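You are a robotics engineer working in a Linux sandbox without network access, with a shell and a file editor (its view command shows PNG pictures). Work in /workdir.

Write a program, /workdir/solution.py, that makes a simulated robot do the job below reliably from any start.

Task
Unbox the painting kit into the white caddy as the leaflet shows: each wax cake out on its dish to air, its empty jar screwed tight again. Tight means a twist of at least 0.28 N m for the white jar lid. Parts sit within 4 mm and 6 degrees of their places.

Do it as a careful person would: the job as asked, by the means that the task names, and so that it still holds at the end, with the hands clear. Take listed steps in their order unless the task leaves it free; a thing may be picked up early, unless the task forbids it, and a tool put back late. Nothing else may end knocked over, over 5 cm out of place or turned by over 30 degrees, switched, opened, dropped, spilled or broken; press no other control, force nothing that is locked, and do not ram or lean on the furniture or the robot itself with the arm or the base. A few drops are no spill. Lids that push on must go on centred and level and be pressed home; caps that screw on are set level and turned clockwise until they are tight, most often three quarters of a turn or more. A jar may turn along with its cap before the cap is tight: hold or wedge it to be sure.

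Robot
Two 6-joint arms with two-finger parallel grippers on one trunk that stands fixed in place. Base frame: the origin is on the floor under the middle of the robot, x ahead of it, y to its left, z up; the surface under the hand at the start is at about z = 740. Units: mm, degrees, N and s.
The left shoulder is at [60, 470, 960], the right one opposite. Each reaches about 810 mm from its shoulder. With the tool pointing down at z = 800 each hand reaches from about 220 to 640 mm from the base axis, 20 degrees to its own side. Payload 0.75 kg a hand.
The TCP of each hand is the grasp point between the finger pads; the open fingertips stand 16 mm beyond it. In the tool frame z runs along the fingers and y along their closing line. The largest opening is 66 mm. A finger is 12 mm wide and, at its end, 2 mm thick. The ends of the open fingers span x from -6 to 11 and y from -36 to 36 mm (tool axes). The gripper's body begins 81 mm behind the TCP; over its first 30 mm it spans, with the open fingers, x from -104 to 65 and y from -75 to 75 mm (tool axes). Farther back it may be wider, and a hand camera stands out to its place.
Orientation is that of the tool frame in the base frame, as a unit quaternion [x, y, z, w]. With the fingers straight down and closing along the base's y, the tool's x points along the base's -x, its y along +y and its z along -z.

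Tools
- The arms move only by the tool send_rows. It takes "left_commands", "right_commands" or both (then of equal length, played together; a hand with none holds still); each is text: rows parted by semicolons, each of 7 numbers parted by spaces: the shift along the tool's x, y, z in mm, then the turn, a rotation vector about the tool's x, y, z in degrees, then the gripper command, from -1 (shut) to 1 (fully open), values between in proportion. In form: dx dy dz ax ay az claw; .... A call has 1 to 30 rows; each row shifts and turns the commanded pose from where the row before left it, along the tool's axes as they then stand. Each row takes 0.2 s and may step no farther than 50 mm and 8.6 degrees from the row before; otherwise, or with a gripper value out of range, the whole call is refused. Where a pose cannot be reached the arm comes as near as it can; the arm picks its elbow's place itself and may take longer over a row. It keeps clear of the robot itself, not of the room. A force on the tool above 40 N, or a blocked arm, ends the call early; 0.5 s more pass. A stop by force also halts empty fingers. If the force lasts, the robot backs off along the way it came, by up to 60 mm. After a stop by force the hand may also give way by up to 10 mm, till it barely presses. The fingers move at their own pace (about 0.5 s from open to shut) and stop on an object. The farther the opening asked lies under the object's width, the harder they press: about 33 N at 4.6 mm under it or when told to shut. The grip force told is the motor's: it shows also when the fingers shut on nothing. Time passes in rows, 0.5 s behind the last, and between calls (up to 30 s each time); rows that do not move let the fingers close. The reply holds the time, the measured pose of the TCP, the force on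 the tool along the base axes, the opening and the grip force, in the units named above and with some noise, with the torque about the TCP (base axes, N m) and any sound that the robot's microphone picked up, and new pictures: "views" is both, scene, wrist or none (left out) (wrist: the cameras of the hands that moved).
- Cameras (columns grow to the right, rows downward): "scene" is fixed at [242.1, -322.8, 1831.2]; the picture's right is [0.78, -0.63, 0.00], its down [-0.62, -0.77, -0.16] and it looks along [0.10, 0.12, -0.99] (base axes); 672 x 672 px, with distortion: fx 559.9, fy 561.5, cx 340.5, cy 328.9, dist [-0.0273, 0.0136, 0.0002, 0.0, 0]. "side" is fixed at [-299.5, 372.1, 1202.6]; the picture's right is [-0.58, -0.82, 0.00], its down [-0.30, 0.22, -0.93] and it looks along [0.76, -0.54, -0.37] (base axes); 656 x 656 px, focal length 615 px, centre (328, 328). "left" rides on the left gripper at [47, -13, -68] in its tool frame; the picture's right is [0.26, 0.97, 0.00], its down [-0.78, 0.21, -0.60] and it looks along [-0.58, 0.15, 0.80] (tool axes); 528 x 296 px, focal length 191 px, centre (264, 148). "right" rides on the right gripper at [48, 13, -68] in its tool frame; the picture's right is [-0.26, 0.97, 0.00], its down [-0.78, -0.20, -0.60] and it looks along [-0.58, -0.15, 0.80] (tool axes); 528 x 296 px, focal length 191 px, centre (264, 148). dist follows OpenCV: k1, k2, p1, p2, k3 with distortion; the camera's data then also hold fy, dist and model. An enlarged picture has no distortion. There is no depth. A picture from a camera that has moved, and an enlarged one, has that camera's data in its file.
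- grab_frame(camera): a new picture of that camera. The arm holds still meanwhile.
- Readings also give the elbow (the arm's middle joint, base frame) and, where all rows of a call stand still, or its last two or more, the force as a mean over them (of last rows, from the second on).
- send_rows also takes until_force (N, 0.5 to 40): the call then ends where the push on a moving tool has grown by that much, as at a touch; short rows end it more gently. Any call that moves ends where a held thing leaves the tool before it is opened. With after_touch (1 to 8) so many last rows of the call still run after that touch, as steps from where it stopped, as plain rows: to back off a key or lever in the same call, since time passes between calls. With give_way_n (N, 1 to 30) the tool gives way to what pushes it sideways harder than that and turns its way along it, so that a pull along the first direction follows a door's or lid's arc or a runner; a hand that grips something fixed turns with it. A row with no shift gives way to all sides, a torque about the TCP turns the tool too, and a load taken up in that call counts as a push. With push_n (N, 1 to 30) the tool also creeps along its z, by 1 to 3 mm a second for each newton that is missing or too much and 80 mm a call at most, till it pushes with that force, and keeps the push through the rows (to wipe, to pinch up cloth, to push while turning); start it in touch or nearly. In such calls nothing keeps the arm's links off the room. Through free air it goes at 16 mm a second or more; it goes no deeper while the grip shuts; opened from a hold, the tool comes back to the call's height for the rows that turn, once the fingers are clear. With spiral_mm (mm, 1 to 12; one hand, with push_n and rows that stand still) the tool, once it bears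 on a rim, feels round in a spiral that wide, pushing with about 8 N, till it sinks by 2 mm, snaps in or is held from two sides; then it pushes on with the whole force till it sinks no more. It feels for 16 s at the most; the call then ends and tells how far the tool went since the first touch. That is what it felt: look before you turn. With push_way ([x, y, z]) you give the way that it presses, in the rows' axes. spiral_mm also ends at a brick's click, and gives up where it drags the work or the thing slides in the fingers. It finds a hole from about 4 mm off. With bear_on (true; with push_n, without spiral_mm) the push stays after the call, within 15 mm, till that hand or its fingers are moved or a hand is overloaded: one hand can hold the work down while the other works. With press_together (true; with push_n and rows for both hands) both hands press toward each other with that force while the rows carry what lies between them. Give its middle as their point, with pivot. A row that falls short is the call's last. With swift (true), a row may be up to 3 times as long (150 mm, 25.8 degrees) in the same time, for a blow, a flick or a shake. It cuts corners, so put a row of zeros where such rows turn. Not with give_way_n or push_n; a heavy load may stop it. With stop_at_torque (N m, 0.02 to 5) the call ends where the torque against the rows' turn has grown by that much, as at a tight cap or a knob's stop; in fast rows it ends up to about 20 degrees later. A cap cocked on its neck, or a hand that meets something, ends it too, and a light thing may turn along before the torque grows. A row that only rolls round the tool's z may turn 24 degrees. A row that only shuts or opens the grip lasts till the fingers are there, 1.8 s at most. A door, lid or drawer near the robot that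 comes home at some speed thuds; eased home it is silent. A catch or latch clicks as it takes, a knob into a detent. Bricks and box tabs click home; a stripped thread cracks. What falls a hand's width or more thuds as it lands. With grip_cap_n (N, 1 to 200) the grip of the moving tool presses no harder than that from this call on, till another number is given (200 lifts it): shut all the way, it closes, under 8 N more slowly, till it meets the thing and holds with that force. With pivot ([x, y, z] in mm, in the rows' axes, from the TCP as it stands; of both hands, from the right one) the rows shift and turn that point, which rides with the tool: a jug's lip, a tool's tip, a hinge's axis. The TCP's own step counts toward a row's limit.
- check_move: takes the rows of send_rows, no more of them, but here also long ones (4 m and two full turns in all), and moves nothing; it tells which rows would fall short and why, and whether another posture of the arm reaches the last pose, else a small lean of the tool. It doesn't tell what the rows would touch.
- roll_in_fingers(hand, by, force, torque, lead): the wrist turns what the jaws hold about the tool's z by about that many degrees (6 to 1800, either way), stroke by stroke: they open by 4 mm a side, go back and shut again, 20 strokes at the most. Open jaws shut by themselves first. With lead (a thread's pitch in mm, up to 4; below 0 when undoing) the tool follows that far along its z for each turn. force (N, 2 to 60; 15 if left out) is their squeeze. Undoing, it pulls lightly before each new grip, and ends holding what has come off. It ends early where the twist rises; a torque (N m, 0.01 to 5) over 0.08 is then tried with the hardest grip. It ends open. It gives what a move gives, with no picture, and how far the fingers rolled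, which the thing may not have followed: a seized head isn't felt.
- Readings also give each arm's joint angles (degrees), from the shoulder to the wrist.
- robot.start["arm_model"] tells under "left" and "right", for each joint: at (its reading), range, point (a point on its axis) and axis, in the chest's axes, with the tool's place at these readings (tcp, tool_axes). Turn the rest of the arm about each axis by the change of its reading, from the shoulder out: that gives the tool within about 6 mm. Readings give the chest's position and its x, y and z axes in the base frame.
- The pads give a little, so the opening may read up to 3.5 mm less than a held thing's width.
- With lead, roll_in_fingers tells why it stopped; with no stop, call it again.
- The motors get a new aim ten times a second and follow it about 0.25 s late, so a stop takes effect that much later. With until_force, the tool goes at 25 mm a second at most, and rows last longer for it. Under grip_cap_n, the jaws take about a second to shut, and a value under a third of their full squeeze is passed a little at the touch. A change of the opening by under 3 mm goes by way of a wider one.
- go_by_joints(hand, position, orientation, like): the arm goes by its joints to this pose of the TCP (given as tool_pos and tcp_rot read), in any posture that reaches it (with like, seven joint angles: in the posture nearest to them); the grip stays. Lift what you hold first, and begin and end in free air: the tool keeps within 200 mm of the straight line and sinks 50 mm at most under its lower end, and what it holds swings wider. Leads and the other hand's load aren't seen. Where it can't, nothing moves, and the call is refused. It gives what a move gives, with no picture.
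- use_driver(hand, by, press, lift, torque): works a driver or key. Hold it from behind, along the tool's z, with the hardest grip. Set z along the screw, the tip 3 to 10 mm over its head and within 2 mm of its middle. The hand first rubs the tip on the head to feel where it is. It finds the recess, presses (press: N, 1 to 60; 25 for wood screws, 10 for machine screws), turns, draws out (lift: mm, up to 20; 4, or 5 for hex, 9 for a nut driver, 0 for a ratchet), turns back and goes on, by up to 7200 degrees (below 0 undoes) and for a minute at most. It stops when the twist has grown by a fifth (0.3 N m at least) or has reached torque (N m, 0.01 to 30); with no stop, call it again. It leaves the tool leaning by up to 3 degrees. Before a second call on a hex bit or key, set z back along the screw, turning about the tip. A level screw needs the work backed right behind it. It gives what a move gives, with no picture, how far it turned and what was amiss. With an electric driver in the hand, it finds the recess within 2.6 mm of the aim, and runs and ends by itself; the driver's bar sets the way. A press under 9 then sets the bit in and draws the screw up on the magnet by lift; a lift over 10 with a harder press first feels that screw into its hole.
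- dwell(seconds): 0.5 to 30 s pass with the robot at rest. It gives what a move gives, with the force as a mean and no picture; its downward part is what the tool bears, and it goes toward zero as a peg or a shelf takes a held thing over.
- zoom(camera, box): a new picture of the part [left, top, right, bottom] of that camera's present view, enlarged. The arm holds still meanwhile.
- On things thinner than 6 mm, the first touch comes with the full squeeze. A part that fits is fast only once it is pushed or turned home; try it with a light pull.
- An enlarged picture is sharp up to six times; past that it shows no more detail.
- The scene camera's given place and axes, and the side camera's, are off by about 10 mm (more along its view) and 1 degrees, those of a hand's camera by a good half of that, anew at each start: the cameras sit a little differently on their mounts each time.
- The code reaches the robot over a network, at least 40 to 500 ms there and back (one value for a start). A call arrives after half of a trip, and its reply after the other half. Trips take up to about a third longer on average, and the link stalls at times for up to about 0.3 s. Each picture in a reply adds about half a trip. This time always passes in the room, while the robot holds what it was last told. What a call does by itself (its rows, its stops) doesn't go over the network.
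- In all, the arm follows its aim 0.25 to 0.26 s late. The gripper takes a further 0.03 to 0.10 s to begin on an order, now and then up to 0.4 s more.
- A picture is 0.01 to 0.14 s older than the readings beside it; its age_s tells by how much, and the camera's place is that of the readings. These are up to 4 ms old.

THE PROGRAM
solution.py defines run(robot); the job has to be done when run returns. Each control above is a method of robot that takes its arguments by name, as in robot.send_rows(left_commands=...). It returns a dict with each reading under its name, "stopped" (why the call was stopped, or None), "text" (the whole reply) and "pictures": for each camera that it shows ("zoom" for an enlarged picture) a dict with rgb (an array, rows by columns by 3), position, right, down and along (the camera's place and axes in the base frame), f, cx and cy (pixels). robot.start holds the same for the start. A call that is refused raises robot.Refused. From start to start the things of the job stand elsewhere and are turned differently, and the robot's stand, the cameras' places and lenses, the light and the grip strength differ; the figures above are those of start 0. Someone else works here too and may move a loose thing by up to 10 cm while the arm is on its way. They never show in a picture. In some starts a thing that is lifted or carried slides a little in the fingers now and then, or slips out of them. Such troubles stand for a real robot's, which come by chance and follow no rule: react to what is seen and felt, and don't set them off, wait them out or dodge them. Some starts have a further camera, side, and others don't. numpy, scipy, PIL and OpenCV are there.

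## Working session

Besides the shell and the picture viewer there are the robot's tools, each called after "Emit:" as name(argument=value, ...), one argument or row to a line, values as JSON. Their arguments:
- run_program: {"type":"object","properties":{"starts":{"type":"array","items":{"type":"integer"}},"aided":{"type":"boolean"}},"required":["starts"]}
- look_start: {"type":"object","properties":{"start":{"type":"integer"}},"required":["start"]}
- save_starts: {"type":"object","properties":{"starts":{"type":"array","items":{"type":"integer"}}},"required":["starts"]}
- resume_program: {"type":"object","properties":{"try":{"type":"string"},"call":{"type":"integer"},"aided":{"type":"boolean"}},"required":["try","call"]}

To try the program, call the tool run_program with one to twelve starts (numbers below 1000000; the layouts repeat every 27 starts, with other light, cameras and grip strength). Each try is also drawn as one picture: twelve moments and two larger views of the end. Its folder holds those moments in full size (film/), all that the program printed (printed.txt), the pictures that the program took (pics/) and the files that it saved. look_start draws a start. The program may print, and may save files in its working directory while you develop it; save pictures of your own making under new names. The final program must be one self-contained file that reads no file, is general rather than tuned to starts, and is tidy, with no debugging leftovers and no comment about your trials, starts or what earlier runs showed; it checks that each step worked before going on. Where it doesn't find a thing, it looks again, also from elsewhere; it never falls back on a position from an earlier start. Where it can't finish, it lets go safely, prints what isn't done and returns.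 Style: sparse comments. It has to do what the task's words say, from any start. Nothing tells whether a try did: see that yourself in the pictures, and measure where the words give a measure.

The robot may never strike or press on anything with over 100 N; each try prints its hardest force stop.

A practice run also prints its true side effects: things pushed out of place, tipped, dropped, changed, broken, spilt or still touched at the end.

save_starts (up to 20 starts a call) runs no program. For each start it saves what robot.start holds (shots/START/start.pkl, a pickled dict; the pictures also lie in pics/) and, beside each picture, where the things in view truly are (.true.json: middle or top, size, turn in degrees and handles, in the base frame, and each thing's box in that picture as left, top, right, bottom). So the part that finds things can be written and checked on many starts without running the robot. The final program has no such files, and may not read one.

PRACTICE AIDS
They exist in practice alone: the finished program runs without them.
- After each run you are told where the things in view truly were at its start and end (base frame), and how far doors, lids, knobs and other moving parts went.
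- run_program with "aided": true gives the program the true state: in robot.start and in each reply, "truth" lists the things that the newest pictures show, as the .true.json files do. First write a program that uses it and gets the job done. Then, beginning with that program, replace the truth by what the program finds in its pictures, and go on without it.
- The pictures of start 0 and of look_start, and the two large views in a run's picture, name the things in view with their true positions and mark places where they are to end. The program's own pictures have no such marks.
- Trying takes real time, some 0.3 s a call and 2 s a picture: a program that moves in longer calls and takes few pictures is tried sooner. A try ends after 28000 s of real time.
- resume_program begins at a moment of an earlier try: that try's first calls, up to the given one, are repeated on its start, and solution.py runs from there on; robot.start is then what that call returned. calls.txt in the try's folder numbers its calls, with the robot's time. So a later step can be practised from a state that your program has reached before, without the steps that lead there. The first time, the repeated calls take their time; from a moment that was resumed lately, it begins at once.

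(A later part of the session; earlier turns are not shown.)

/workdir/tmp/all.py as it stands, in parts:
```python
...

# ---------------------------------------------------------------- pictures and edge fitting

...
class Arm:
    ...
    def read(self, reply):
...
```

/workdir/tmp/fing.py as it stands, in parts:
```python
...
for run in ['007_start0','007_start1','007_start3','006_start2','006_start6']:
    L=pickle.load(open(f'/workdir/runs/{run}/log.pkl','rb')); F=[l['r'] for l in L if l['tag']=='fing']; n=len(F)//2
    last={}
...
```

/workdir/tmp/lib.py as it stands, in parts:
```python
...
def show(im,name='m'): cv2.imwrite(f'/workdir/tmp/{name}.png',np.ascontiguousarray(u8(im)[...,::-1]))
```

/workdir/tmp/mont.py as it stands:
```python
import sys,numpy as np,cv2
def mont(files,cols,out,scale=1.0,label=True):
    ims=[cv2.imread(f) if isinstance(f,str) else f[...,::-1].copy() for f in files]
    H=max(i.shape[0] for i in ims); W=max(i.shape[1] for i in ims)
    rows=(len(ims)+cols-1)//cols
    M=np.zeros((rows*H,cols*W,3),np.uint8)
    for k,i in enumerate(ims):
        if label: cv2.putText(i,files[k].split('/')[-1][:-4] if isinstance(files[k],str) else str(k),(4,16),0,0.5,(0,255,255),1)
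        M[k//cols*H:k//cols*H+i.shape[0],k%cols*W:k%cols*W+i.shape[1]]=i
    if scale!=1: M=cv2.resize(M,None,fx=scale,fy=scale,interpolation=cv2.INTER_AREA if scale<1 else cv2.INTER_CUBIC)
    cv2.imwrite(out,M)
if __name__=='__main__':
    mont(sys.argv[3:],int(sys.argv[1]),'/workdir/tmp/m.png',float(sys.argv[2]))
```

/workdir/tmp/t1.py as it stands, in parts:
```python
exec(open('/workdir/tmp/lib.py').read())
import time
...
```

Emit:
run_program(
  starts=[29,30,31,32,34,35,36,37,39,42,43,45],
  aided=true,
)

```text
start 29: the program ran to its end; ended at 9 s after 12 calls; force stops 0; side effects: none; picture: runs/012_start29/film.png
truly, at the start (base frame, mm): wax jar middle [321.0, 178.0, 767.0], turned 61.0 degrees; pink wax cake middle [315.0, 275.0, 758.0], turned -90.0 degrees; lilac sorting tray middle [415.0, 168.0, 761.0], turned 90.0 degrees; pink placing pen middle [377.0, -283.0, 778.0], turned 90.0 degrees; pink drill tube middle [545.0, -215.0, 776.0], turned 161.0 degrees; wax jar middle [291.0, 36.0, 763.0], turned -109.0 degrees; blue wax cake middle [320.0, 178.0, 762.0], turned -18.0 degrees; lilac sorting tray middle [492.0, 243.0, 761.0], turned 78.0 degrees; blue placing pen middle [377.0, -393.0, 778.0], turned 90.0 degrees; blue drill tube middle [569.0, -342.0, 767.0], turned -141.0 degrees; guarded tweezers middle [377.0, -337.0, 774.0], turned 90.0 degrees; white jar lid middle [321.0, 178.0, 778.0], turned 61.0 degrees; white jar lid middle [291.0, 36.0, 774.0], turned -109.0 degrees; white desk caddy middle [420.0, -55.0, 775.0], turned -90.0 degrees; purple kit carton middle [395.0, 227.0, 759.0], turned -90.0 degrees; unboxing project board middle [395.0, -55.0, 744.0], turned -90.0 degrees
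truly, at the end (base frame, mm): wax jar middle [321.0, 178.0, 767.0], turned 61.0 degrees; pink wax cake middle [315.0, 275.0, 758.0], turned -90.0 degrees; lilac sorting tray middle [415.0, 168.0, 761.0], turned 90.0 degrees; pink placing pen middle [377.0, -283.0, 778.0], turned 90.0 degrees; pink drill tube middle [545.0, -215.0, 776.0], turned 161.0 degrees; wax jar middle [291.0, 36.0, 763.0], turned -109.0 degrees; blue wax cake middle [320.0, 178.0, 762.0], turned -18.0 degrees; lilac sorting tray middle [492.0, 243.0, 761.0], turned 78.0 degrees; blue placing pen middle [377.0, -393.0, 778.0], turned 90.0 degrees; blue drill tube middle [569.0, -342.0, 767.0], turned -141.0 degrees; guarded tweezers middle [377.0, -337.0, 774.0], turned 90.0 degrees; white jar lid middle [321.0, 178.0, 778.0], turned 61.0 degrees; white jar lid middle [291.0, 36.0, 774.0], turned -109.0 degrees; purple kit carton middle [395.0, 227.0, 759.0], turned -90.0 degrees; upturned carton top middle [395.0, -337.0, 763.0], turned -90.0 degrees; unboxing project board middle [395.0, -55.0, 744.0], turned -90.0 degrees

start 30: the program ran to its end; ended at 11 s after 15 calls; force stops 0; side effects: none; picture: runs/012_start30/film.png
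truly, at the start (base frame, mm): wax jar middle [290.0, 34.0, 763.0], turned 143.0 degrees; pink wax cake middle [316.0, 276.0, 758.0], turned -95.0 degrees; lilac sorting tray middle [401.0, 227.0, 761.0], turned -90.0 degrees; pink placing pen middle [377.0, -283.0, 778.0], turned 90.0 degrees; pink drill tube middle [553.0, -431.0, 776.0], turned 84.0 degrees; wax jar middle [340.0, 254.0, 773.0], turned -126.0 degrees; blue wax cake middle [315.0, 179.0, 758.0], turned -90.0 degrees; lilac sorting tray middle [480.0, 227.0, 761.0], turned -90.0 degrees; blue placing pen middle [377.0, -393.0, 778.0], turned 90.0 degrees; blue drill tube middle [383.0, -429.0, 780.0], turned -61.0 degrees; guarded tweezers middle [377.0, -337.0, 774.0], turned 90.0 degrees; white jar lid middle [290.0, 34.0, 774.0], turned 143.0 degrees; white jar lid middle [345.0, 244.0, 775.0], turned -126.0 degrees; purple kit carton middle [395.0, 227.0, 759.0], turned -90.0 degrees; white desk caddy middle [420.0, -55.0, 775.0], turned -90.0 degrees; unboxing project board middle [395.0, -55.0, 744.0], turned -90.0 degrees
truly, at the end (base frame, mm): wax jar middle [290.0, 34.0, 763.0], turned 143.0 degrees; pink wax cake middle [316.0, 276.0, 758.0], turned -95.0 degrees; lilac sorting tray middle [401.0, 227.0, 761.0], turned -90.0 degrees; pink placing pen middle [377.0, -283.0, 778.0], turned 90.0 degrees; pink drill tube middle [553.0, -431.0, 776.0], turned 84.0 degrees; wax jar middle [340.0, 254.0, 773.0], turned -126.0 degrees; blue wax cake middle [315.0, 179.0, 758.0], turned -90.0 degrees; lilac sorting tray middle [480.0, 227.0, 761.0], turned -90.0 degrees; blue placing pen middle [377.0, -393.0, 778.0], turned 90.0 degrees; blue drill tube middle [383.0, -429.0, 780.0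], turned -61.0 degrees; guarded tweezers middle [377.0, -337.0, 774.0], turned 90.0 degrees; white jar lid middle [290.0, 34.0, 774.0], turned 143.0 degrees; white jar lid middle [345.0, 244.0, 775.0], turned -126.0 degrees; purple kit carton middle [395.0, 227.0, 759.0], turned -90.0 degrees; upturned carton top middle [395.0, -337.0, 763.0], turned -90.0 degrees; unboxing project board middle [395.0, -55.0, 744.0], turned -90.0 degrees

start 31: the program ran to its end; ended at 14 s after 15 calls; force stops 0; side effects: none; picture: runs/012_start31/film.png
truly, at the start (base frame, mm): wax jar middle [385.0, 310.0, 759.0], turned -109.0 degrees; pink wax cake middle [366.0, 223.0, 758.0], turned -91.0 degrees; lilac sorting tray middle [395.0, 215.0, 768.0], turned -136.0 degrees; pink placing pen middle [427.0, -332.0, 778.0], turned 90.0 degrees; pink drill tube middle [526.0, -380.0, 780.0], turned 55.0 degrees; wax jar middle [312.0, -47.0, 763.0], turned -47.0 degrees; blue wax cake middle [365.0, 129.0, 758.0], turned -90.0 degrees; lilac sorting tray middle [530.0, 177.0, 761.0], turned -90.0 degrees; blue placing pen middle [427.0, -442.0, 778.0], turned 90.0 degrees; blue drill tube middle [453.0, -295.0, 780.0], turned -112.0 degrees; guarded tweezers middle [427.0, -387.0, 774.0], turned 90.0 degrees; white jar lid middle [385.0, 313.0, 769.0], turned -109.0 degrees; white jar lid middle [312.0, -47.0, 774.0], turned -47.0 degrees; white desk caddy middle [470.0, -105.0, 775.0], turned -90.0 degrees; unboxing project board middle [445.0, -105.0, 744.0], turned -90.0 degrees; upturned carton top middle [445.0, -387.0, 763.0], turned -90.0 degrees
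truly, at the end (base frame, mm): wax jar middle [385.0, 310.0, 759.0], turned -109.0 degrees; pink wax cake middle [366.0, 223.0, 758.0], turned -91.0 degrees; lilac sorting tray middle [395.0, 215.0, 768.0], turned -136.0 degrees; pink placing pen middle [427.0, -332.0, 778.0], turned 90.0 degrees; pink drill tube middle [526.0, -380.0, 780.0], turned 55.0 degrees; wax jar middle [312.0, -47.0, 763.0], turned -47.0 degrees; blue wax cake middle [365.0, 129.0, 758.0], turned -90.0 degrees; lilac sorting tray middle [530.0, 177.0, 761.0], turned -90.0 degrees; blue placing pen middle [427.0, -442.0, 778.0], turned 90.0 degrees; blue drill tube middle [453.0, -295.0, 780.0], turned -112.0 degrees; guarded tweezers middle [427.0, -387.0, 774.0], turned 90.0 degrees; white jar lid middle [385.0, 313.0, 769.0], turned -109.0 degrees; white jar lid middle [312.0, -47.0, 774.0], turned -47.0 degrees

start 32: the program ran to its end; ended at 9 s after 14 calls; force stops 0; side effects: none; picture: runs/012_start32/film.png
truly, at the start (base frame, mm): wax jar middle [358.0, 312.0, 767.0], turned 38.0 degrees; pink wax cake middle [365.0, 275.0, 758.0], turned -90.0 degrees; lilac sorting tray middle [424.0, 254.0, 761.0], turned 88.0 degrees; pink placing pen middle [427.0, -283.0, 778.0], turned 90.0 degrees; pink drill tube middle [567.0, -361.0, 780.0], turned 124.0 degrees; wax jar middle [315.0, 18.0, 763.0], turned 150.0 degrees; blue wax cake middle [365.0, 179.0, 758.0], turned -90.0 degrees; lilac sorting tray middle [525.0, 155.0, 761.0], turned -168.0 degrees; blue placing pen middle [427.0, -393.0, 778.0], turned 90.0 degrees; blue drill tube middle [640.0, -363.0, 752.0], turned -91.0 degrees; guarded tweezers middle [427.0, -337.0, 774.0],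 turned 90.0 degrees; white jar lid middle [358.0, 312.0, 778.0], turned 38.0 degrees; white jar lid middle [315.0, 18.0, 774.0], turned 150.0 degrees; upturned carton top middle [445.0, -337.0, 763.0], turned -90.0 degrees; purple kit carton middle [445.0, 227.0, 759.0], turned -90.0 degrees; white desk caddy middle [470.0, -55.0, 775.0], turned -90.0 degrees
truly, at the end (base frame, mm): wax jar middle [358.0, 312.0, 767.0], turned 38.0 degrees; pink wax cake middle [365.0, 275.0, 758.0], turned -90.0 degrees; lilac sorting tray middle [424.0, 254.0, 761.0], turned 88.0 degrees; pink placing pen middle [427.0, -283.0, 778.0], turned 90.0 degrees; pink drill tube middle [567.0, -361.0, 780.0], turned 124.0 degrees; wax jar middle [315.0, 18.0, 763.0], turned 150.0 degrees; blue wax cake middle [365.0, 179.0, 758.0], turned -90.0 degrees; lilac sorting tray middle [525.0, 155.0, 761.0], turned -168.0 degrees; blue placing pen middle [427.0, -393.0, 778.0], turned 90.0 degrees; blue drill tube middle [640.0, -363.0, 752.0], turned -91.0 degrees; guarded tweezers middle [427.0, -337.0, 774.0], turned 90.0 degrees; white jar lid middle [358.0, 312.0, 778.0], turned 38.0 degrees; white jar lid middle [315.0, 18.0, 774.0], turned 150.0 degrees; purple kit carton middle [445.0, 227.0, 759.0], turned -90.0 degrees

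start 34: the program ran to its end; ended at 10 s after 15 calls; force stops 0; side effects: none; picture: runs/012_start34/film.png
truly, at the start (base frame, mm): wax jar middle [348.0, 364.0, 754.0], turned 162.0 degrees; pink wax cake middle [365.0, 275.0, 758.0], turned -90.0 degrees; lilac sorting tray middle [450.0, 227.0, 761.0], turned -90.0 degrees; pink placing pen middle [427.0, -283.0, 778.0], turned 90.0 degrees; pink drill tube middle [600.0, -406.0, 776.0], turned 84.0 degrees; wax jar middle [332.0, 236.0, 767.0], turned 141.0 degrees; blue wax cake middle [365.0, 179.0, 758.0], turned -90.0 degrees; lilac sorting tray middle [531.0, 282.0, 761.0], turned 73.0 degrees; blue placing pen middle [427.0, -393.0, 778.0], turned 90.0 degrees; blue drill tube middle [405.0, -496.0, 752.0], turned 178.0 degrees; guarded tweezers middle [427.0, -337.0, 774.0], turned 90.0 degrees; white jar lid middle [348.0, 364.0, 765.0], turned 162.0 degrees; white jar lid middle [332.0, 236.0, 778.0], turned 141.0 degrees; purple kit carton middle [445.0, 227.0, 759.0], turned -90.0 degrees; unboxing project board middle [445.0, -55.0, 744.0], turned -90.0 degrees; white desk caddy middle [470.0, -55.0, 775.0], turned -90.0 degrees
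truly, at the end (base frame, mm): wax jar middle [348.0, 364.0, 754.0], turned 162.0 degrees; pink wax cake middle [365.0, 275.0, 758.0], turned -90.0 degrees; lilac sorting tray middle [450.0, 227.0, 761.0], turned -90.0 degrees; pink placing pen middle [427.0, -283.0, 778.0], turned 90.0 degrees; pink drill tube middle [600.0, -406.0, 776.0], turned 84.0 degrees; wax jar middle [332.0, 236.0, 767.0], turned 141.0 degrees; blue wax cake middle [365.0, 179.0, 758.0], turned -90.0 degrees; lilac sorting tray middle [531.0, 282.0, 761.0], turned 73.0 degrees; blue placing pen middle [427.0, -393.0, 778.0], turned 90.0 degrees; blue drill tube middle [405.0, -496.0, 752.0], turned 178.0 degrees; guarded tweezers middle [427.0, -337.0, 774.0], turned 90.0 degrees; white jar lid middle [348.0, 364.0, 765.0], turned 162.0 degrees; white jar lid middle [332.0, 236.0, 778.0], turned 141.0 degrees

start 35: the program ran to its end; ended at 13 s after 14 calls; force stops 0; side effects: none; picture: runs/012_start35/film.png
truly, at the start (base frame, mm): wax jar middle [574.0, 258.0, 754.0], turned -106.0 degrees; pink wax cake middle [315.0, 275.0, 758.0], turned -90.0 degrees; lilac sorting tray middle [377.0, 210.0, 761.0], turned 58.0 degrees; pink placing pen middle [377.0, -283.0, 778.0], turned 90.0 degrees; pink drill tube middle [569.0, -10.0, 767.0], turned -37.0 degrees; wax jar middle [351.0, 364.0, 758.0], turned 10.0 degrees; blue wax cake middle [315.0, 179.0, 758.0], turned -90.0 degrees; lilac sorting tray middle [480.0, 227.0, 761.0], turned -90.0 degrees; blue placing pen middle [377.0, -393.0, 778.0], turned 90.0 degrees; blue drill tube middle [417.0, -487.0, 767.0], turned 46.0 degrees; guarded tweezers middle [377.0, -337.0, 774.0], turned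 90.0 degrees; white jar lid middle [574.0, 258.0, 765.0], turned -106.0 degrees; white jar lid middle [351.0, 367.0, 769.0], turned 10.0 degrees; white desk caddy middle [420.0, -55.0, 775.0], turned -90.0 degrees; unboxing project board middle [395.0, -55.0, 744.0], turned -90.0 degrees; upturned carton top middle [395.0, -337.0, 763.0], turned -90.0 degrees
truly, at the end (base frame, mm): wax jar middle [574.0, 258.0, 754.0], turned -106.0 degrees; pink wax cake middle [315.0, 275.0, 758.0], turned -90.0 degrees; lilac sorting tray middle [377.0, 210.0, 761.0], turned 58.0 degrees; pink placing pen middle [377.0, -283.0, 778.0], turned 90.0 degrees; pink drill tube middle [569.0, -10.0, 767.0], turned -37.0 degrees; wax jar middle [351.0, 364.0, 758.0], turned 10.0 degrees; blue wax cake middle [315.0, 179.0, 758.0], turned -90.0 degrees; lilac sorting tray middle [480.0, 227.0, 761.0], turned -90.0 degrees; blue placing pen middle [377.0, -393.0, 778.0], turned 90.0 degrees; blue drill tube middle [417.0, -487.0, 767.0], turned 46.0 degrees; guarded tweezers middle [377.0, -337.0, 774.0], turned 90.0 degrees; white jar lid middle [574.0, 258.0, 765.0], turned -106.0 degrees; white jar lid middle [351.0, 367.0, 769.0], turned 10.0 degrees; purple kit carton middle [395.0, 227.0, 759.0], turned -90.0 degrees; upturned carton top middle [395.0, -337.0, 763.0], turned -90.0 degrees; unboxing project board middle [395.0, -55.0, 744.0], turned -90.0 degrees

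start 36: the program ran to its end; ended at 14 s after 16 calls; force stops 0; side effects: none; picture: runs/012_start36/film.png
truly, at the start (base frame, mm): wax jar middle [335.0, 183.0, 773.0], turned -135.0 degrees; pink wax cake middle [317.0, 274.0, 758.0], turned -90.0 degrees; lilac sorting tray middle [369.0, 275.0, 761.0], turned -77.0 degrees; pink placing pen middle [377.0, -282.0, 778.0], turned 90.0 degrees; pink drill tube middle [585.0, -315.0, 767.0], turned 41.0 degrees; wax jar middle [575.0, 247.0, 758.0], turned -71.0 degrees; blue wax cake middle [307.0, 181.0, 758.0], turned -91.0 degrees; lilac sorting tray middle [480.0, 227.0, 761.0], turned -90.0 degrees; blue placing pen middle [377.0, -392.0, 778.0], turned 90.0 degrees; blue drill tube middle [569.0, -429.0, 767.0], turned 149.0 degrees; guarded tweezers middle [377.0, -337.0, 774.0], turned 90.0 degrees; white jar lid middle [346.0, 181.0, 775.0], turned -135.0 degrees; white jar lid middle [577.0, 247.0, 769.0], turned -71.0 degrees; upturned carton top middle [395.0, -337.0, 763.0], turned -90.0 degrees; purple kit carton middle [395.0, 227.0, 759.0], turned -90.0 degrees; white desk caddy middle [420.0, -55.0, 775.0], turned -90.0 degrees
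truly, at the end (base frame, mm): wax jar middle [335.0, 183.0, 773.0], turned -135.0 degrees; pink wax cake middle [317.0, 274.0, 758.0], turned -90.0 degrees; lilac sorting tray middle [369.0, 275.0, 761.0], turned -77.0 degrees; pink placing pen middle [377.0, -282.0, 778.0], turned 90.0 degrees; pink drill tube middle [585.0, -315.0, 767.0], turned 41.0 degrees; wax jar middle [575.0, 247.0, 758.0], turned -71.0 degrees; blue wax cake middle [307.0, 181.0, 758.0], turned -91.0 degrees; lilac sorting tray middle [480.0, 227.0, 761.0], turned -90.0 degrees; blue placing pen middle [377.0, -392.0, 778.0], turned 90.0 degrees; blue drill tube middle [569.0, -429.0, 767.0], turned 149.0 degrees; guarded tweezers middle [377.0, -337.0, 774.0], turned 90.0 degrees; white jar lid middle [346.0, 181.0, 775.0], turned -135.0 degrees; white jar lid middle [577.0, 247.0, 769.0], turned -71.0 degrees; upturned carton top middle [395.0, -337.0, 763.0], turned -90.0 degrees; purple kit carton middle [395.0, 227.0, 759.0], turned -90.0 degrees; unboxing project board middle [395.0, -55.0, 744.0], turned -90.0 degrees

start 37: the program ran to its end; ended at 10 s after 15 calls; force stops 0; side effects: none; picture: runs/012_start37/film.png
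truly, at the start (base frame, mm): wax jar middle [357.0, 358.0, 759.0], turned 31.0 degrees; pink wax cake middle [315.0, 275.0, 758.0], turned -90.0 degrees; lilac sorting tray middle [458.0, 222.0, 761.0], turned -56.0 degrees; pink placing pen middle [377.0, -283.0, 778.0], turned 90.0 degrees; pink drill tube middle [583.0, -421.0, 767.0], turned -59.0 degrees; blue wax cake middle [315.0, 179.0, 758.0], turned -90.0 degrees; lilac sorting tray middle [574.0, 231.0, 754.0], turned 108.0 degrees; blue placing pen middle [377.0, -393.0, 778.0], turned 90.0 degrees; blue drill tube middle [290.0, -420.0, 780.0], turned -85.0 degrees; guarded tweezers middle [377.0, -337.0, 774.0], turned 90.0 degrees; white jar lid middle [357.0, 362.0, 770.0], turned 31.0 degrees; white jar lid middle [273.0, -66.0, 774.0], turned 29.0 degrees; white desk caddy middle [420.0, -55.0, 775.0], turned -90.0 degrees; unboxing project board middle [395.0, -55.0, 744.0], turned -90.0 degrees; purple kit carton middle [395.0, 227.0, 759.0], turned -90.0 degrees; upturned carton top middle [395.0, -337.0, 763.0], turned -90.0 degrees
truly, at the end (base frame, mm): wax jar middle [357.0, 358.0, 759.0], turned 31.0 degrees; pink wax cake middle [315.0, 275.0, 758.0], turned -90.0 degrees; lilac sorting tray middle [458.0, 222.0, 761.0], turned -56.0 degrees; pink placing pen middle [377.0, -283.0, 778.0], turned 90.0 degrees; pink drill tube middle [583.0, -421.0, 767.0], turned -59.0 degrees; blue wax cake middle [315.0, 179.0, 758.0], turned -90.0 degrees; lilac sorting tray middle [574.0, 231.0, 754.0], turned 108.0 degrees; blue placing pen middle [377.0, -393.0, 778.0], turned 90.0 degrees; blue drill tube middle [290.0, -420.0, 780.0], turned -85.0 degrees; guarded tweezers middle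 [377.0, -337.0, 774.0], turned 90.0 degrees; white jar lid middle [357.0, 362.0, 770.0], turned 31.0 degrees; white jar lid middle [273.0, -66.0, 774.0], turned 29.0 degrees; purple kit carton middle [395.0, 227.0, 759.0], turned -90.0 degrees; upturned carton top middle [395.0, -337.0, 763.0], turned -90.0 degrees; unboxing project board middle [395.0, -55.0, 744.0], turned -90.0 degrees

start 39: the program ran to its end; ended at 11 s after 16 calls; force stops 0; side effects: none; picture: runs/012_start39/film.png
truly, at the start (base frame, mm): wax jar middle [667.0, 142.0, 760.0], turned 176.0 degrees; pink wax cake middle [414.0, 228.0, 758.0], turned -86.0 degrees; lilac sorting tray middle [500.0, 177.0, 761.0], turned -90.0 degrees; pink placing pen middle [477.0, -332.0, 778.0], turned 90.0 degrees; pink drill tube middle [390.0, -201.0, 776.0], turned 119.0 degrees; wax jar middle [419.0, 189.0, 773.0], turned -176.0 degrees; blue wax cake middle [415.0, 129.0, 758.0], turned -90.0 degrees; lilac sorting tray middle [580.0, 177.0, 761.0], turned -90.0 degrees; blue placing pen middle [477.0, -442.0, 778.0], turned 90.0 degrees; blue drill tube middle [388.0, -397.0, 780.0], turned -176.0 degrees; guarded tweezers middle [477.0, -387.0, 774.0], turned 90.0 degrees; white jar lid middle [671.0, 142.0, 770.0], turned 176.0 degrees; white jar lid middle [422.0, 179.0, 775.0], turned -176.0 degrees; upturned carton top middle [495.0, -387.0, 763.0], turned -90.0 degrees; unboxing project board middle [495.0, -105.0, 744.0], turned -90.0 degrees; purple kit carton middle [495.0, 177.0, 759.0], turned -90.0 degrees
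truly, at the end (base frame, mm): wax jar middle [667.0, 142.0, 760.0], turned 176.0 degrees; pink wax cake middle [414.0, 228.0, 758.0], turned -86.0 degrees; lilac sorting tray middle [500.0, 177.0, 761.0], turned -90.0 degrees; pink placing pen middle [477.0, -332.0, 778.0], turned 90.0 degrees; pink drill tube middle [390.0, -201.0, 776.0], turned 119.0 degrees; wax jar middle [419.0, 189.0, 773.0], turned -176.0 degrees; blue wax cake middle [415.0, 129.0, 758.0], turned -90.0 degrees; lilac sorting tray middle [580.0, 177.0, 761.0], turned -90.0 degrees; blue placing pen middle [477.0, -442.0, 778.0], turned 90.0 degrees; blue drill tube middle [388.0, -397.0, 780.0], turned -176.0 degrees; guarded tweezers middle [477.0, -387.0, 774.0], turned 90.0 degrees; white jar lid middle [671.0, 142.0, 770.0], turned 176.0 degrees; white jar lid middle [422.0, 179.0, 775.0], turned -176.0 degrees

start 42: the program ran to its end; ended at 10 s after 14 calls; force stops 0; side effects: none; picture: runs/012_start42/film.png
truly, at the start (base frame, mm): wax jar middle [308.0, 243.0, 767.0], turned -23.0 degrees; pink wax cake middle [316.0, 278.0, 758.0], turned -92.0 degrees; lilac sorting tray middle [400.0, 227.0, 761.0], turned -90.0 degrees; pink placing pen middle [377.0, -283.0, 778.0], turned 90.0 degrees; pink drill tube middle [570.0, -333.0, 767.0], turned -175.0 degrees; wax jar middle [565.0, 1.0, 760.0], turned -139.0 degrees; blue wax cake middle [315.0, 179.0, 758.0], turned -90.0 degrees; lilac sorting tray middle [491.0, 238.0, 761.0], turned 77.0 degrees; blue placing pen middle [377.0, -393.0, 778.0], turned 90.0 degrees; blue drill tube middle [592.0, -248.0, 752.0], turned 91.0 degrees; guarded tweezers middle [377.0, -337.0, 774.0],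 turned 90.0 degrees; white jar lid middle [308.0, 243.0, 778.0], turned -23.0 degrees; white jar lid middle [570.0, 1.0, 770.0], turned -139.0 degrees; upturned carton top middle [395.0, -337.0, 763.0], turned -90.0 degrees; purple kit carton middle [395.0, 227.0, 759.0], turned -90.0 degrees; white desk caddy middle [420.0, -55.0, 775.0], turned -90.0 degrees
truly, at the end (base frame, mm): wax jar middle [308.0, 243.0, 767.0], turned -23.0 degrees; pink wax cake middle [316.0, 278.0, 758.0], turned -92.0 degrees; lilac sorting tray middle [400.0, 227.0, 761.0], turned -90.0 degrees; pink placing pen middle [377.0, -283.0, 778.0], turned 90.0 degrees; pink drill tube middle [570.0, -333.0, 767.0], turned -175.0 degrees; wax jar middle [565.0, 1.0, 760.0], turned -139.0 degrees; blue wax cake middle [315.0, 179.0, 758.0], turned -90.0 degrees; lilac sorting tray middle [491.0, 238.0, 761.0], turned 77.0 degrees; blue placing pen middle [377.0, -393.0, 778.0], turned 90.0 degrees; blue drill tube middle [592.0, -248.0, 752.0], turned 91.0 degrees; guarded tweezers middle [377.0, -337.0, 774.0], turned 90.0 degrees; white jar lid middle [308.0, 243.0, 778.0], turned -23.0 degrees; white jar lid middle [570.0, 1.0, 770.0], turned -139.0 degrees; purple kit carton middle [395.0, 227.0, 759.0], turned -90.0 degrees; upturned carton top middle [395.0, -337.0, 763.0], turned -90.0 degrees; unboxing project board middle [395.0, -55.0, 744.0], turned -90.0 degrees

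start 43: the program ran to its end; ended at 14 s after 14 calls; force stops 0; side effects: none; picture: runs/012_start43/film.png
truly, at the start (base frame, mm): wax jar middle [323.0, 369.0, 754.0], turned 159.0 degrees; pink wax cake middle [315.0, 275.0, 758.0], turned -90.0 degrees; lilac sorting tray middle [390.0, 192.0, 761.0], turned 103.0 degrees; pink placing pen middle [377.0, -283.0, 778.0], turned 90.0 degrees; pink drill tube middle [280.0, -292.0, 780.0], turned 60.0 degrees; wax jar middle [469.0, 269.0, 767.0], turned 115.0 degrees; blue wax cake middle [315.0, 179.0, 758.0], turned -90.0 degrees; lilac sorting tray middle [570.0, 251.0, 754.0], turned -77.0 degrees; blue placing pen middle [377.0, -393.0, 778.0], turned 90.0 degrees; blue drill tube middle [580.0, -288.0, 760.0], turned 97.0 degrees; guarded tweezers middle [377.0, -337.0, 774.0], turned 90.0 degrees; white jar lid middle [323.0, 369.0, 765.0], turned 158.0 degrees; white jar lid middle [469.0, 269.0, 778.0], turned 115.0 degrees; white desk caddy middle [420.0, -55.0, 775.0], turned -90.0 degrees; unboxing project board middle [395.0, -55.0, 744.0], turned -90.0 degrees; purple kit carton middle [395.0, 227.0, 759.0], turned -90.0 degrees
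truly, at the end (base frame, mm): wax jar middle [323.0, 369.0, 754.0], turned 159.0 degrees; pink wax cake middle [315.0, 275.0, 758.0], turned -90.0 degrees; lilac sorting tray middle [390.0, 192.0, 761.0], turned 103.0 degrees; pink placing pen middle [377.0, -283.0, 778.0], turned 90.0 degrees; pink drill tube middle [280.0, -292.0, 780.0], turned 60.0 degrees; wax jar middle [469.0, 269.0, 767.0], turned 115.0 degrees; blue wax cake middle [315.0, 179.0, 758.0], turned -90.0 degrees; lilac sorting tray middle [570.0, 251.0, 754.0], turned -77.0 degrees; blue placing pen middle [377.0, -393.0, 778.0], turned 90.0 degrees; blue drill tube middle [580.0, -288.0, 760.0], turned 97.0 degrees; guarded tweezers middle [377.0, -337.0, 774.0], turned 90.0 degrees; white jar lid middle [323.0, 369.0, 765.0], turned 158.0 degrees; white jar lid middle [469.0, 269.0, 778.0], turned 115.0 degrees; purple kit carton middle [395.0, 227.0, 759.0], turned -90.0 degrees; upturned carton top middle [395.0, -337.0, 763.0], turned -90.0 degrees; unboxing project board middle [395.0, -55.0, 744.0], turned -90.0 degrees

start 45: the program ran to its end; ended at 11 s after 14 calls; force stops 0; side effects: none; picture: runs/012_start45/film.png
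truly, at the start (base frame, mm): wax jar middle [306.0, -105.0, 763.0], turned 57.0 degrees; pink wax cake middle [365.0, 225.0, 762.0], turned -90.0 degrees; lilac sorting tray middle [357.0, 213.0, 761.0], turned 80.0 degrees; pink placing pen middle [427.0, -333.0, 778.0], turned 90.0 degrees; pink drill tube middle [551.0, -360.0, 780.0], turned 76.0 degrees; wax jar middle [323.0, 14.0, 763.0], turned -123.0 degrees; blue wax cake middle [365.0, 129.0, 758.0], turned -90.0 degrees; lilac sorting tray middle [530.0, 177.0, 761.0], turned -90.0 degrees; blue placing pen middle [427.0, -443.0, 778.0], turned 90.0 degrees; blue drill tube middle [309.0, -213.0, 776.0], turned -78.0 degrees; guarded tweezers middle [427.0, -387.0, 774.0], turned 90.0 degrees; white jar lid middle [306.0, -105.0, 774.0], turned 57.0 degrees; white jar lid middle [323.0, 14.0, 774.0], turned -123.0 degrees; unboxing project board middle [445.0, -105.0, 744.0], turned -90.0 degrees; white desk caddy middle [470.0, -105.0, 775.0], turned -90.0 degrees; purple kit carton middle [445.0, 177.0, 759.0], turned -90.0 degrees
truly, at the end (base frame, mm): wax jar middle [306.0, -105.0, 763.0], turned 57.0 degrees; pink wax cake middle [365.0, 225.0, 762.0], turned -90.0 degrees; lilac sorting tray middle [357.0, 213.0, 761.0], turned 80.0 degrees; pink placing pen middle [427.0, -333.0, 778.0], turned 90.0 degrees; pink drill tube middle [551.0, -360.0, 780.0], turned 76.0 degrees; wax jar middle [323.0, 14.0, 763.0], turned -123.0 degrees; blue wax cake middle [365.0, 129.0, 758.0], turned -90.0 degrees; lilac sorting tray middle [530.0, 177.0, 761.0], turned -90.0 degrees; blue placing pen middle [427.0, -443.0, 778.0], turned 90.0 degrees; blue drill tube middle [309.0, -213.0, 776.0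], turned -78.0 degrees; guarded tweezers middle [427.0, -387.0, 774.0], turned 90.0 degrees; white jar lid middle [306.0, -105.0, 774.0], turned 57.0 degrees; white jar lid middle [323.0, 14.0, 774.0], turned -123.0 degrees
```

```bash
cd /workdir; for d in runs/012_*; do echo $d $(cat $d/out.txt | tr -s ' ' | cut -c1-250); done
```

```text
runs/012_start29 True locate True [0.91 0.88 0.8 ] [-2.86 0.92 1.14 -0.03 -0.12 -0.02] 1072 0.9469964664310954 base [425.52 -57.25 0. ] 0.3307962711050624 real 24.35104489326477 6.2 real 26.127554416656494
runs/012_start30 True locate True [0.94 1.02 1.05] [-2.81 -1.2 -1.33 0.06 -0.19 0.03] 978 0.9191729323308271 base [415.83 -46.1 0. ] -0.7343965858783622 real 25.70863127708435 6.2 real 29.967186450958252
runs/012_start31 True locate True [0.85 0.87 0.9 ] [-3.19 2.32 -0.3 -0.14 -0.18 -0.02] 964 0.8909426987060998 base [ 467.09 -101.39 0. ] 0.1041355709187334 real 27.69677972793579 6.5 real 33.96273636817932
runs/012_start32 True locate True [0.97 0.98 0.96] [-7.63 -1.14 -0.83 0.05 -0.3 0.03] 984 0.9094269870609981 base [470.42 -53.04 0. ] 0.07399611837450282 real 20.56760287284851 6.0 real 24.70918846130371
runs/012_start34 True locate True [1.05 1.09 1.13] [-6.68 3.32 -1.3 -0.16 -0.33 -0.08] 1055 0.9750462107208873 base [459.23 -59.14 0. ] -0.11569229655106728 real 26.13018298149109 6.0 real 29.807944297790527
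runs/012_start35 True locate True [0.9 0.91 0.91] [ 2.56 0.53 0.45 -0.01 0.1 -0.01] 1009 0.9325323475046211 base [423.17 -51.71 0. ] 0.3246957869345504 real 26.513202905654907 6.5 real 31.470940589904785
runs/012_start36 True locate True [0.9 0.93 0.94] [ 1.83 0.56 0.63 -0.04 0.08 -0. ] 1021 0.94362292051756 base [408.53 -65.34 0. ] -0.8306992977022412 real 26.209585905075073 6.4 real 32.78246998786926
runs/012_start37 True locate True [0.92 0.93 0.9 ] [ 1.92 0.04 0.68 0.01 0.09 -0.03] 1083 0.9567137809187279 base [415.83 -68.26 0. ] -1.3960841081346398 real 25.110082149505615 6.1 real 30.144306898117065
runs/012_start39 True locate True [0.92 1.01 1.05] [-6.39 3.03 -0.51 -0.17 -0.35 -0.04] 1020 0.9426987060998152 base [ 518.09 -107.14 0. ] 0.472685638279629 real 27.25632905960083 6.2 real 32.83977127075195
runs/012_start42 True locate True [1.03 0.98 0.92] [-7.89 -0.51 -1.88 0.02 -0.33 0.01] 1019 0.9417744916820703 base [415.16 -61.48 0. ] 0.693417895107861 real 23.09027361869812 6.1 real 28.347865104675293
runs/012_start43 True locate True [0.96 0.98 1.01] [ 2.44 1.3 -0.37 -0.07 0.12 0.01] 1008 0.9316081330868762 base [415.36 -39.1 0. ] 1.2351964228058792 real 24.55467677116394 6.7 real 29.945805072784424
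runs/012_start45 True locate True [0.95 0.94 0.91] [-1.94 -1.18 0.12 0.08 -0.1 -0.02] 1018 0.9408502772643254 base [ 479.3 -102.79 0. ] 0.4044841761313531 real 25.612401723861694 6.2 real 28.191433906555176
```

```bash
cd /workdir
python3 - <<'E'
exec(open('/workdir/tmp/lib.py').read())
ims=[]
for d in sorted(glob.glob('runs/012_*')):
    for e in pickle.load(open(d+'/log.pkl','rb')):
        if 'thing' in e:
            im=cv2.resize(e['r']['pictures']['zoom']['rgb'][136:536,136:536],(270,270),interpolation=cv2.INTER_AREA).copy(); cv2.putText(im,d[-2:]+' '+e['thing']['name'][-8:]+' %d'%e['thing']['tilt'],(3,14),0,0.5,(255,0,0),1); ims.append(im)
while len(ims)%5: ims.append(ims[0]*0)
show(np.vstack([np.hstack(ims[k:k+5]) for k in range(0,len(ims),5)]))
E
```

```text
(no output)
```

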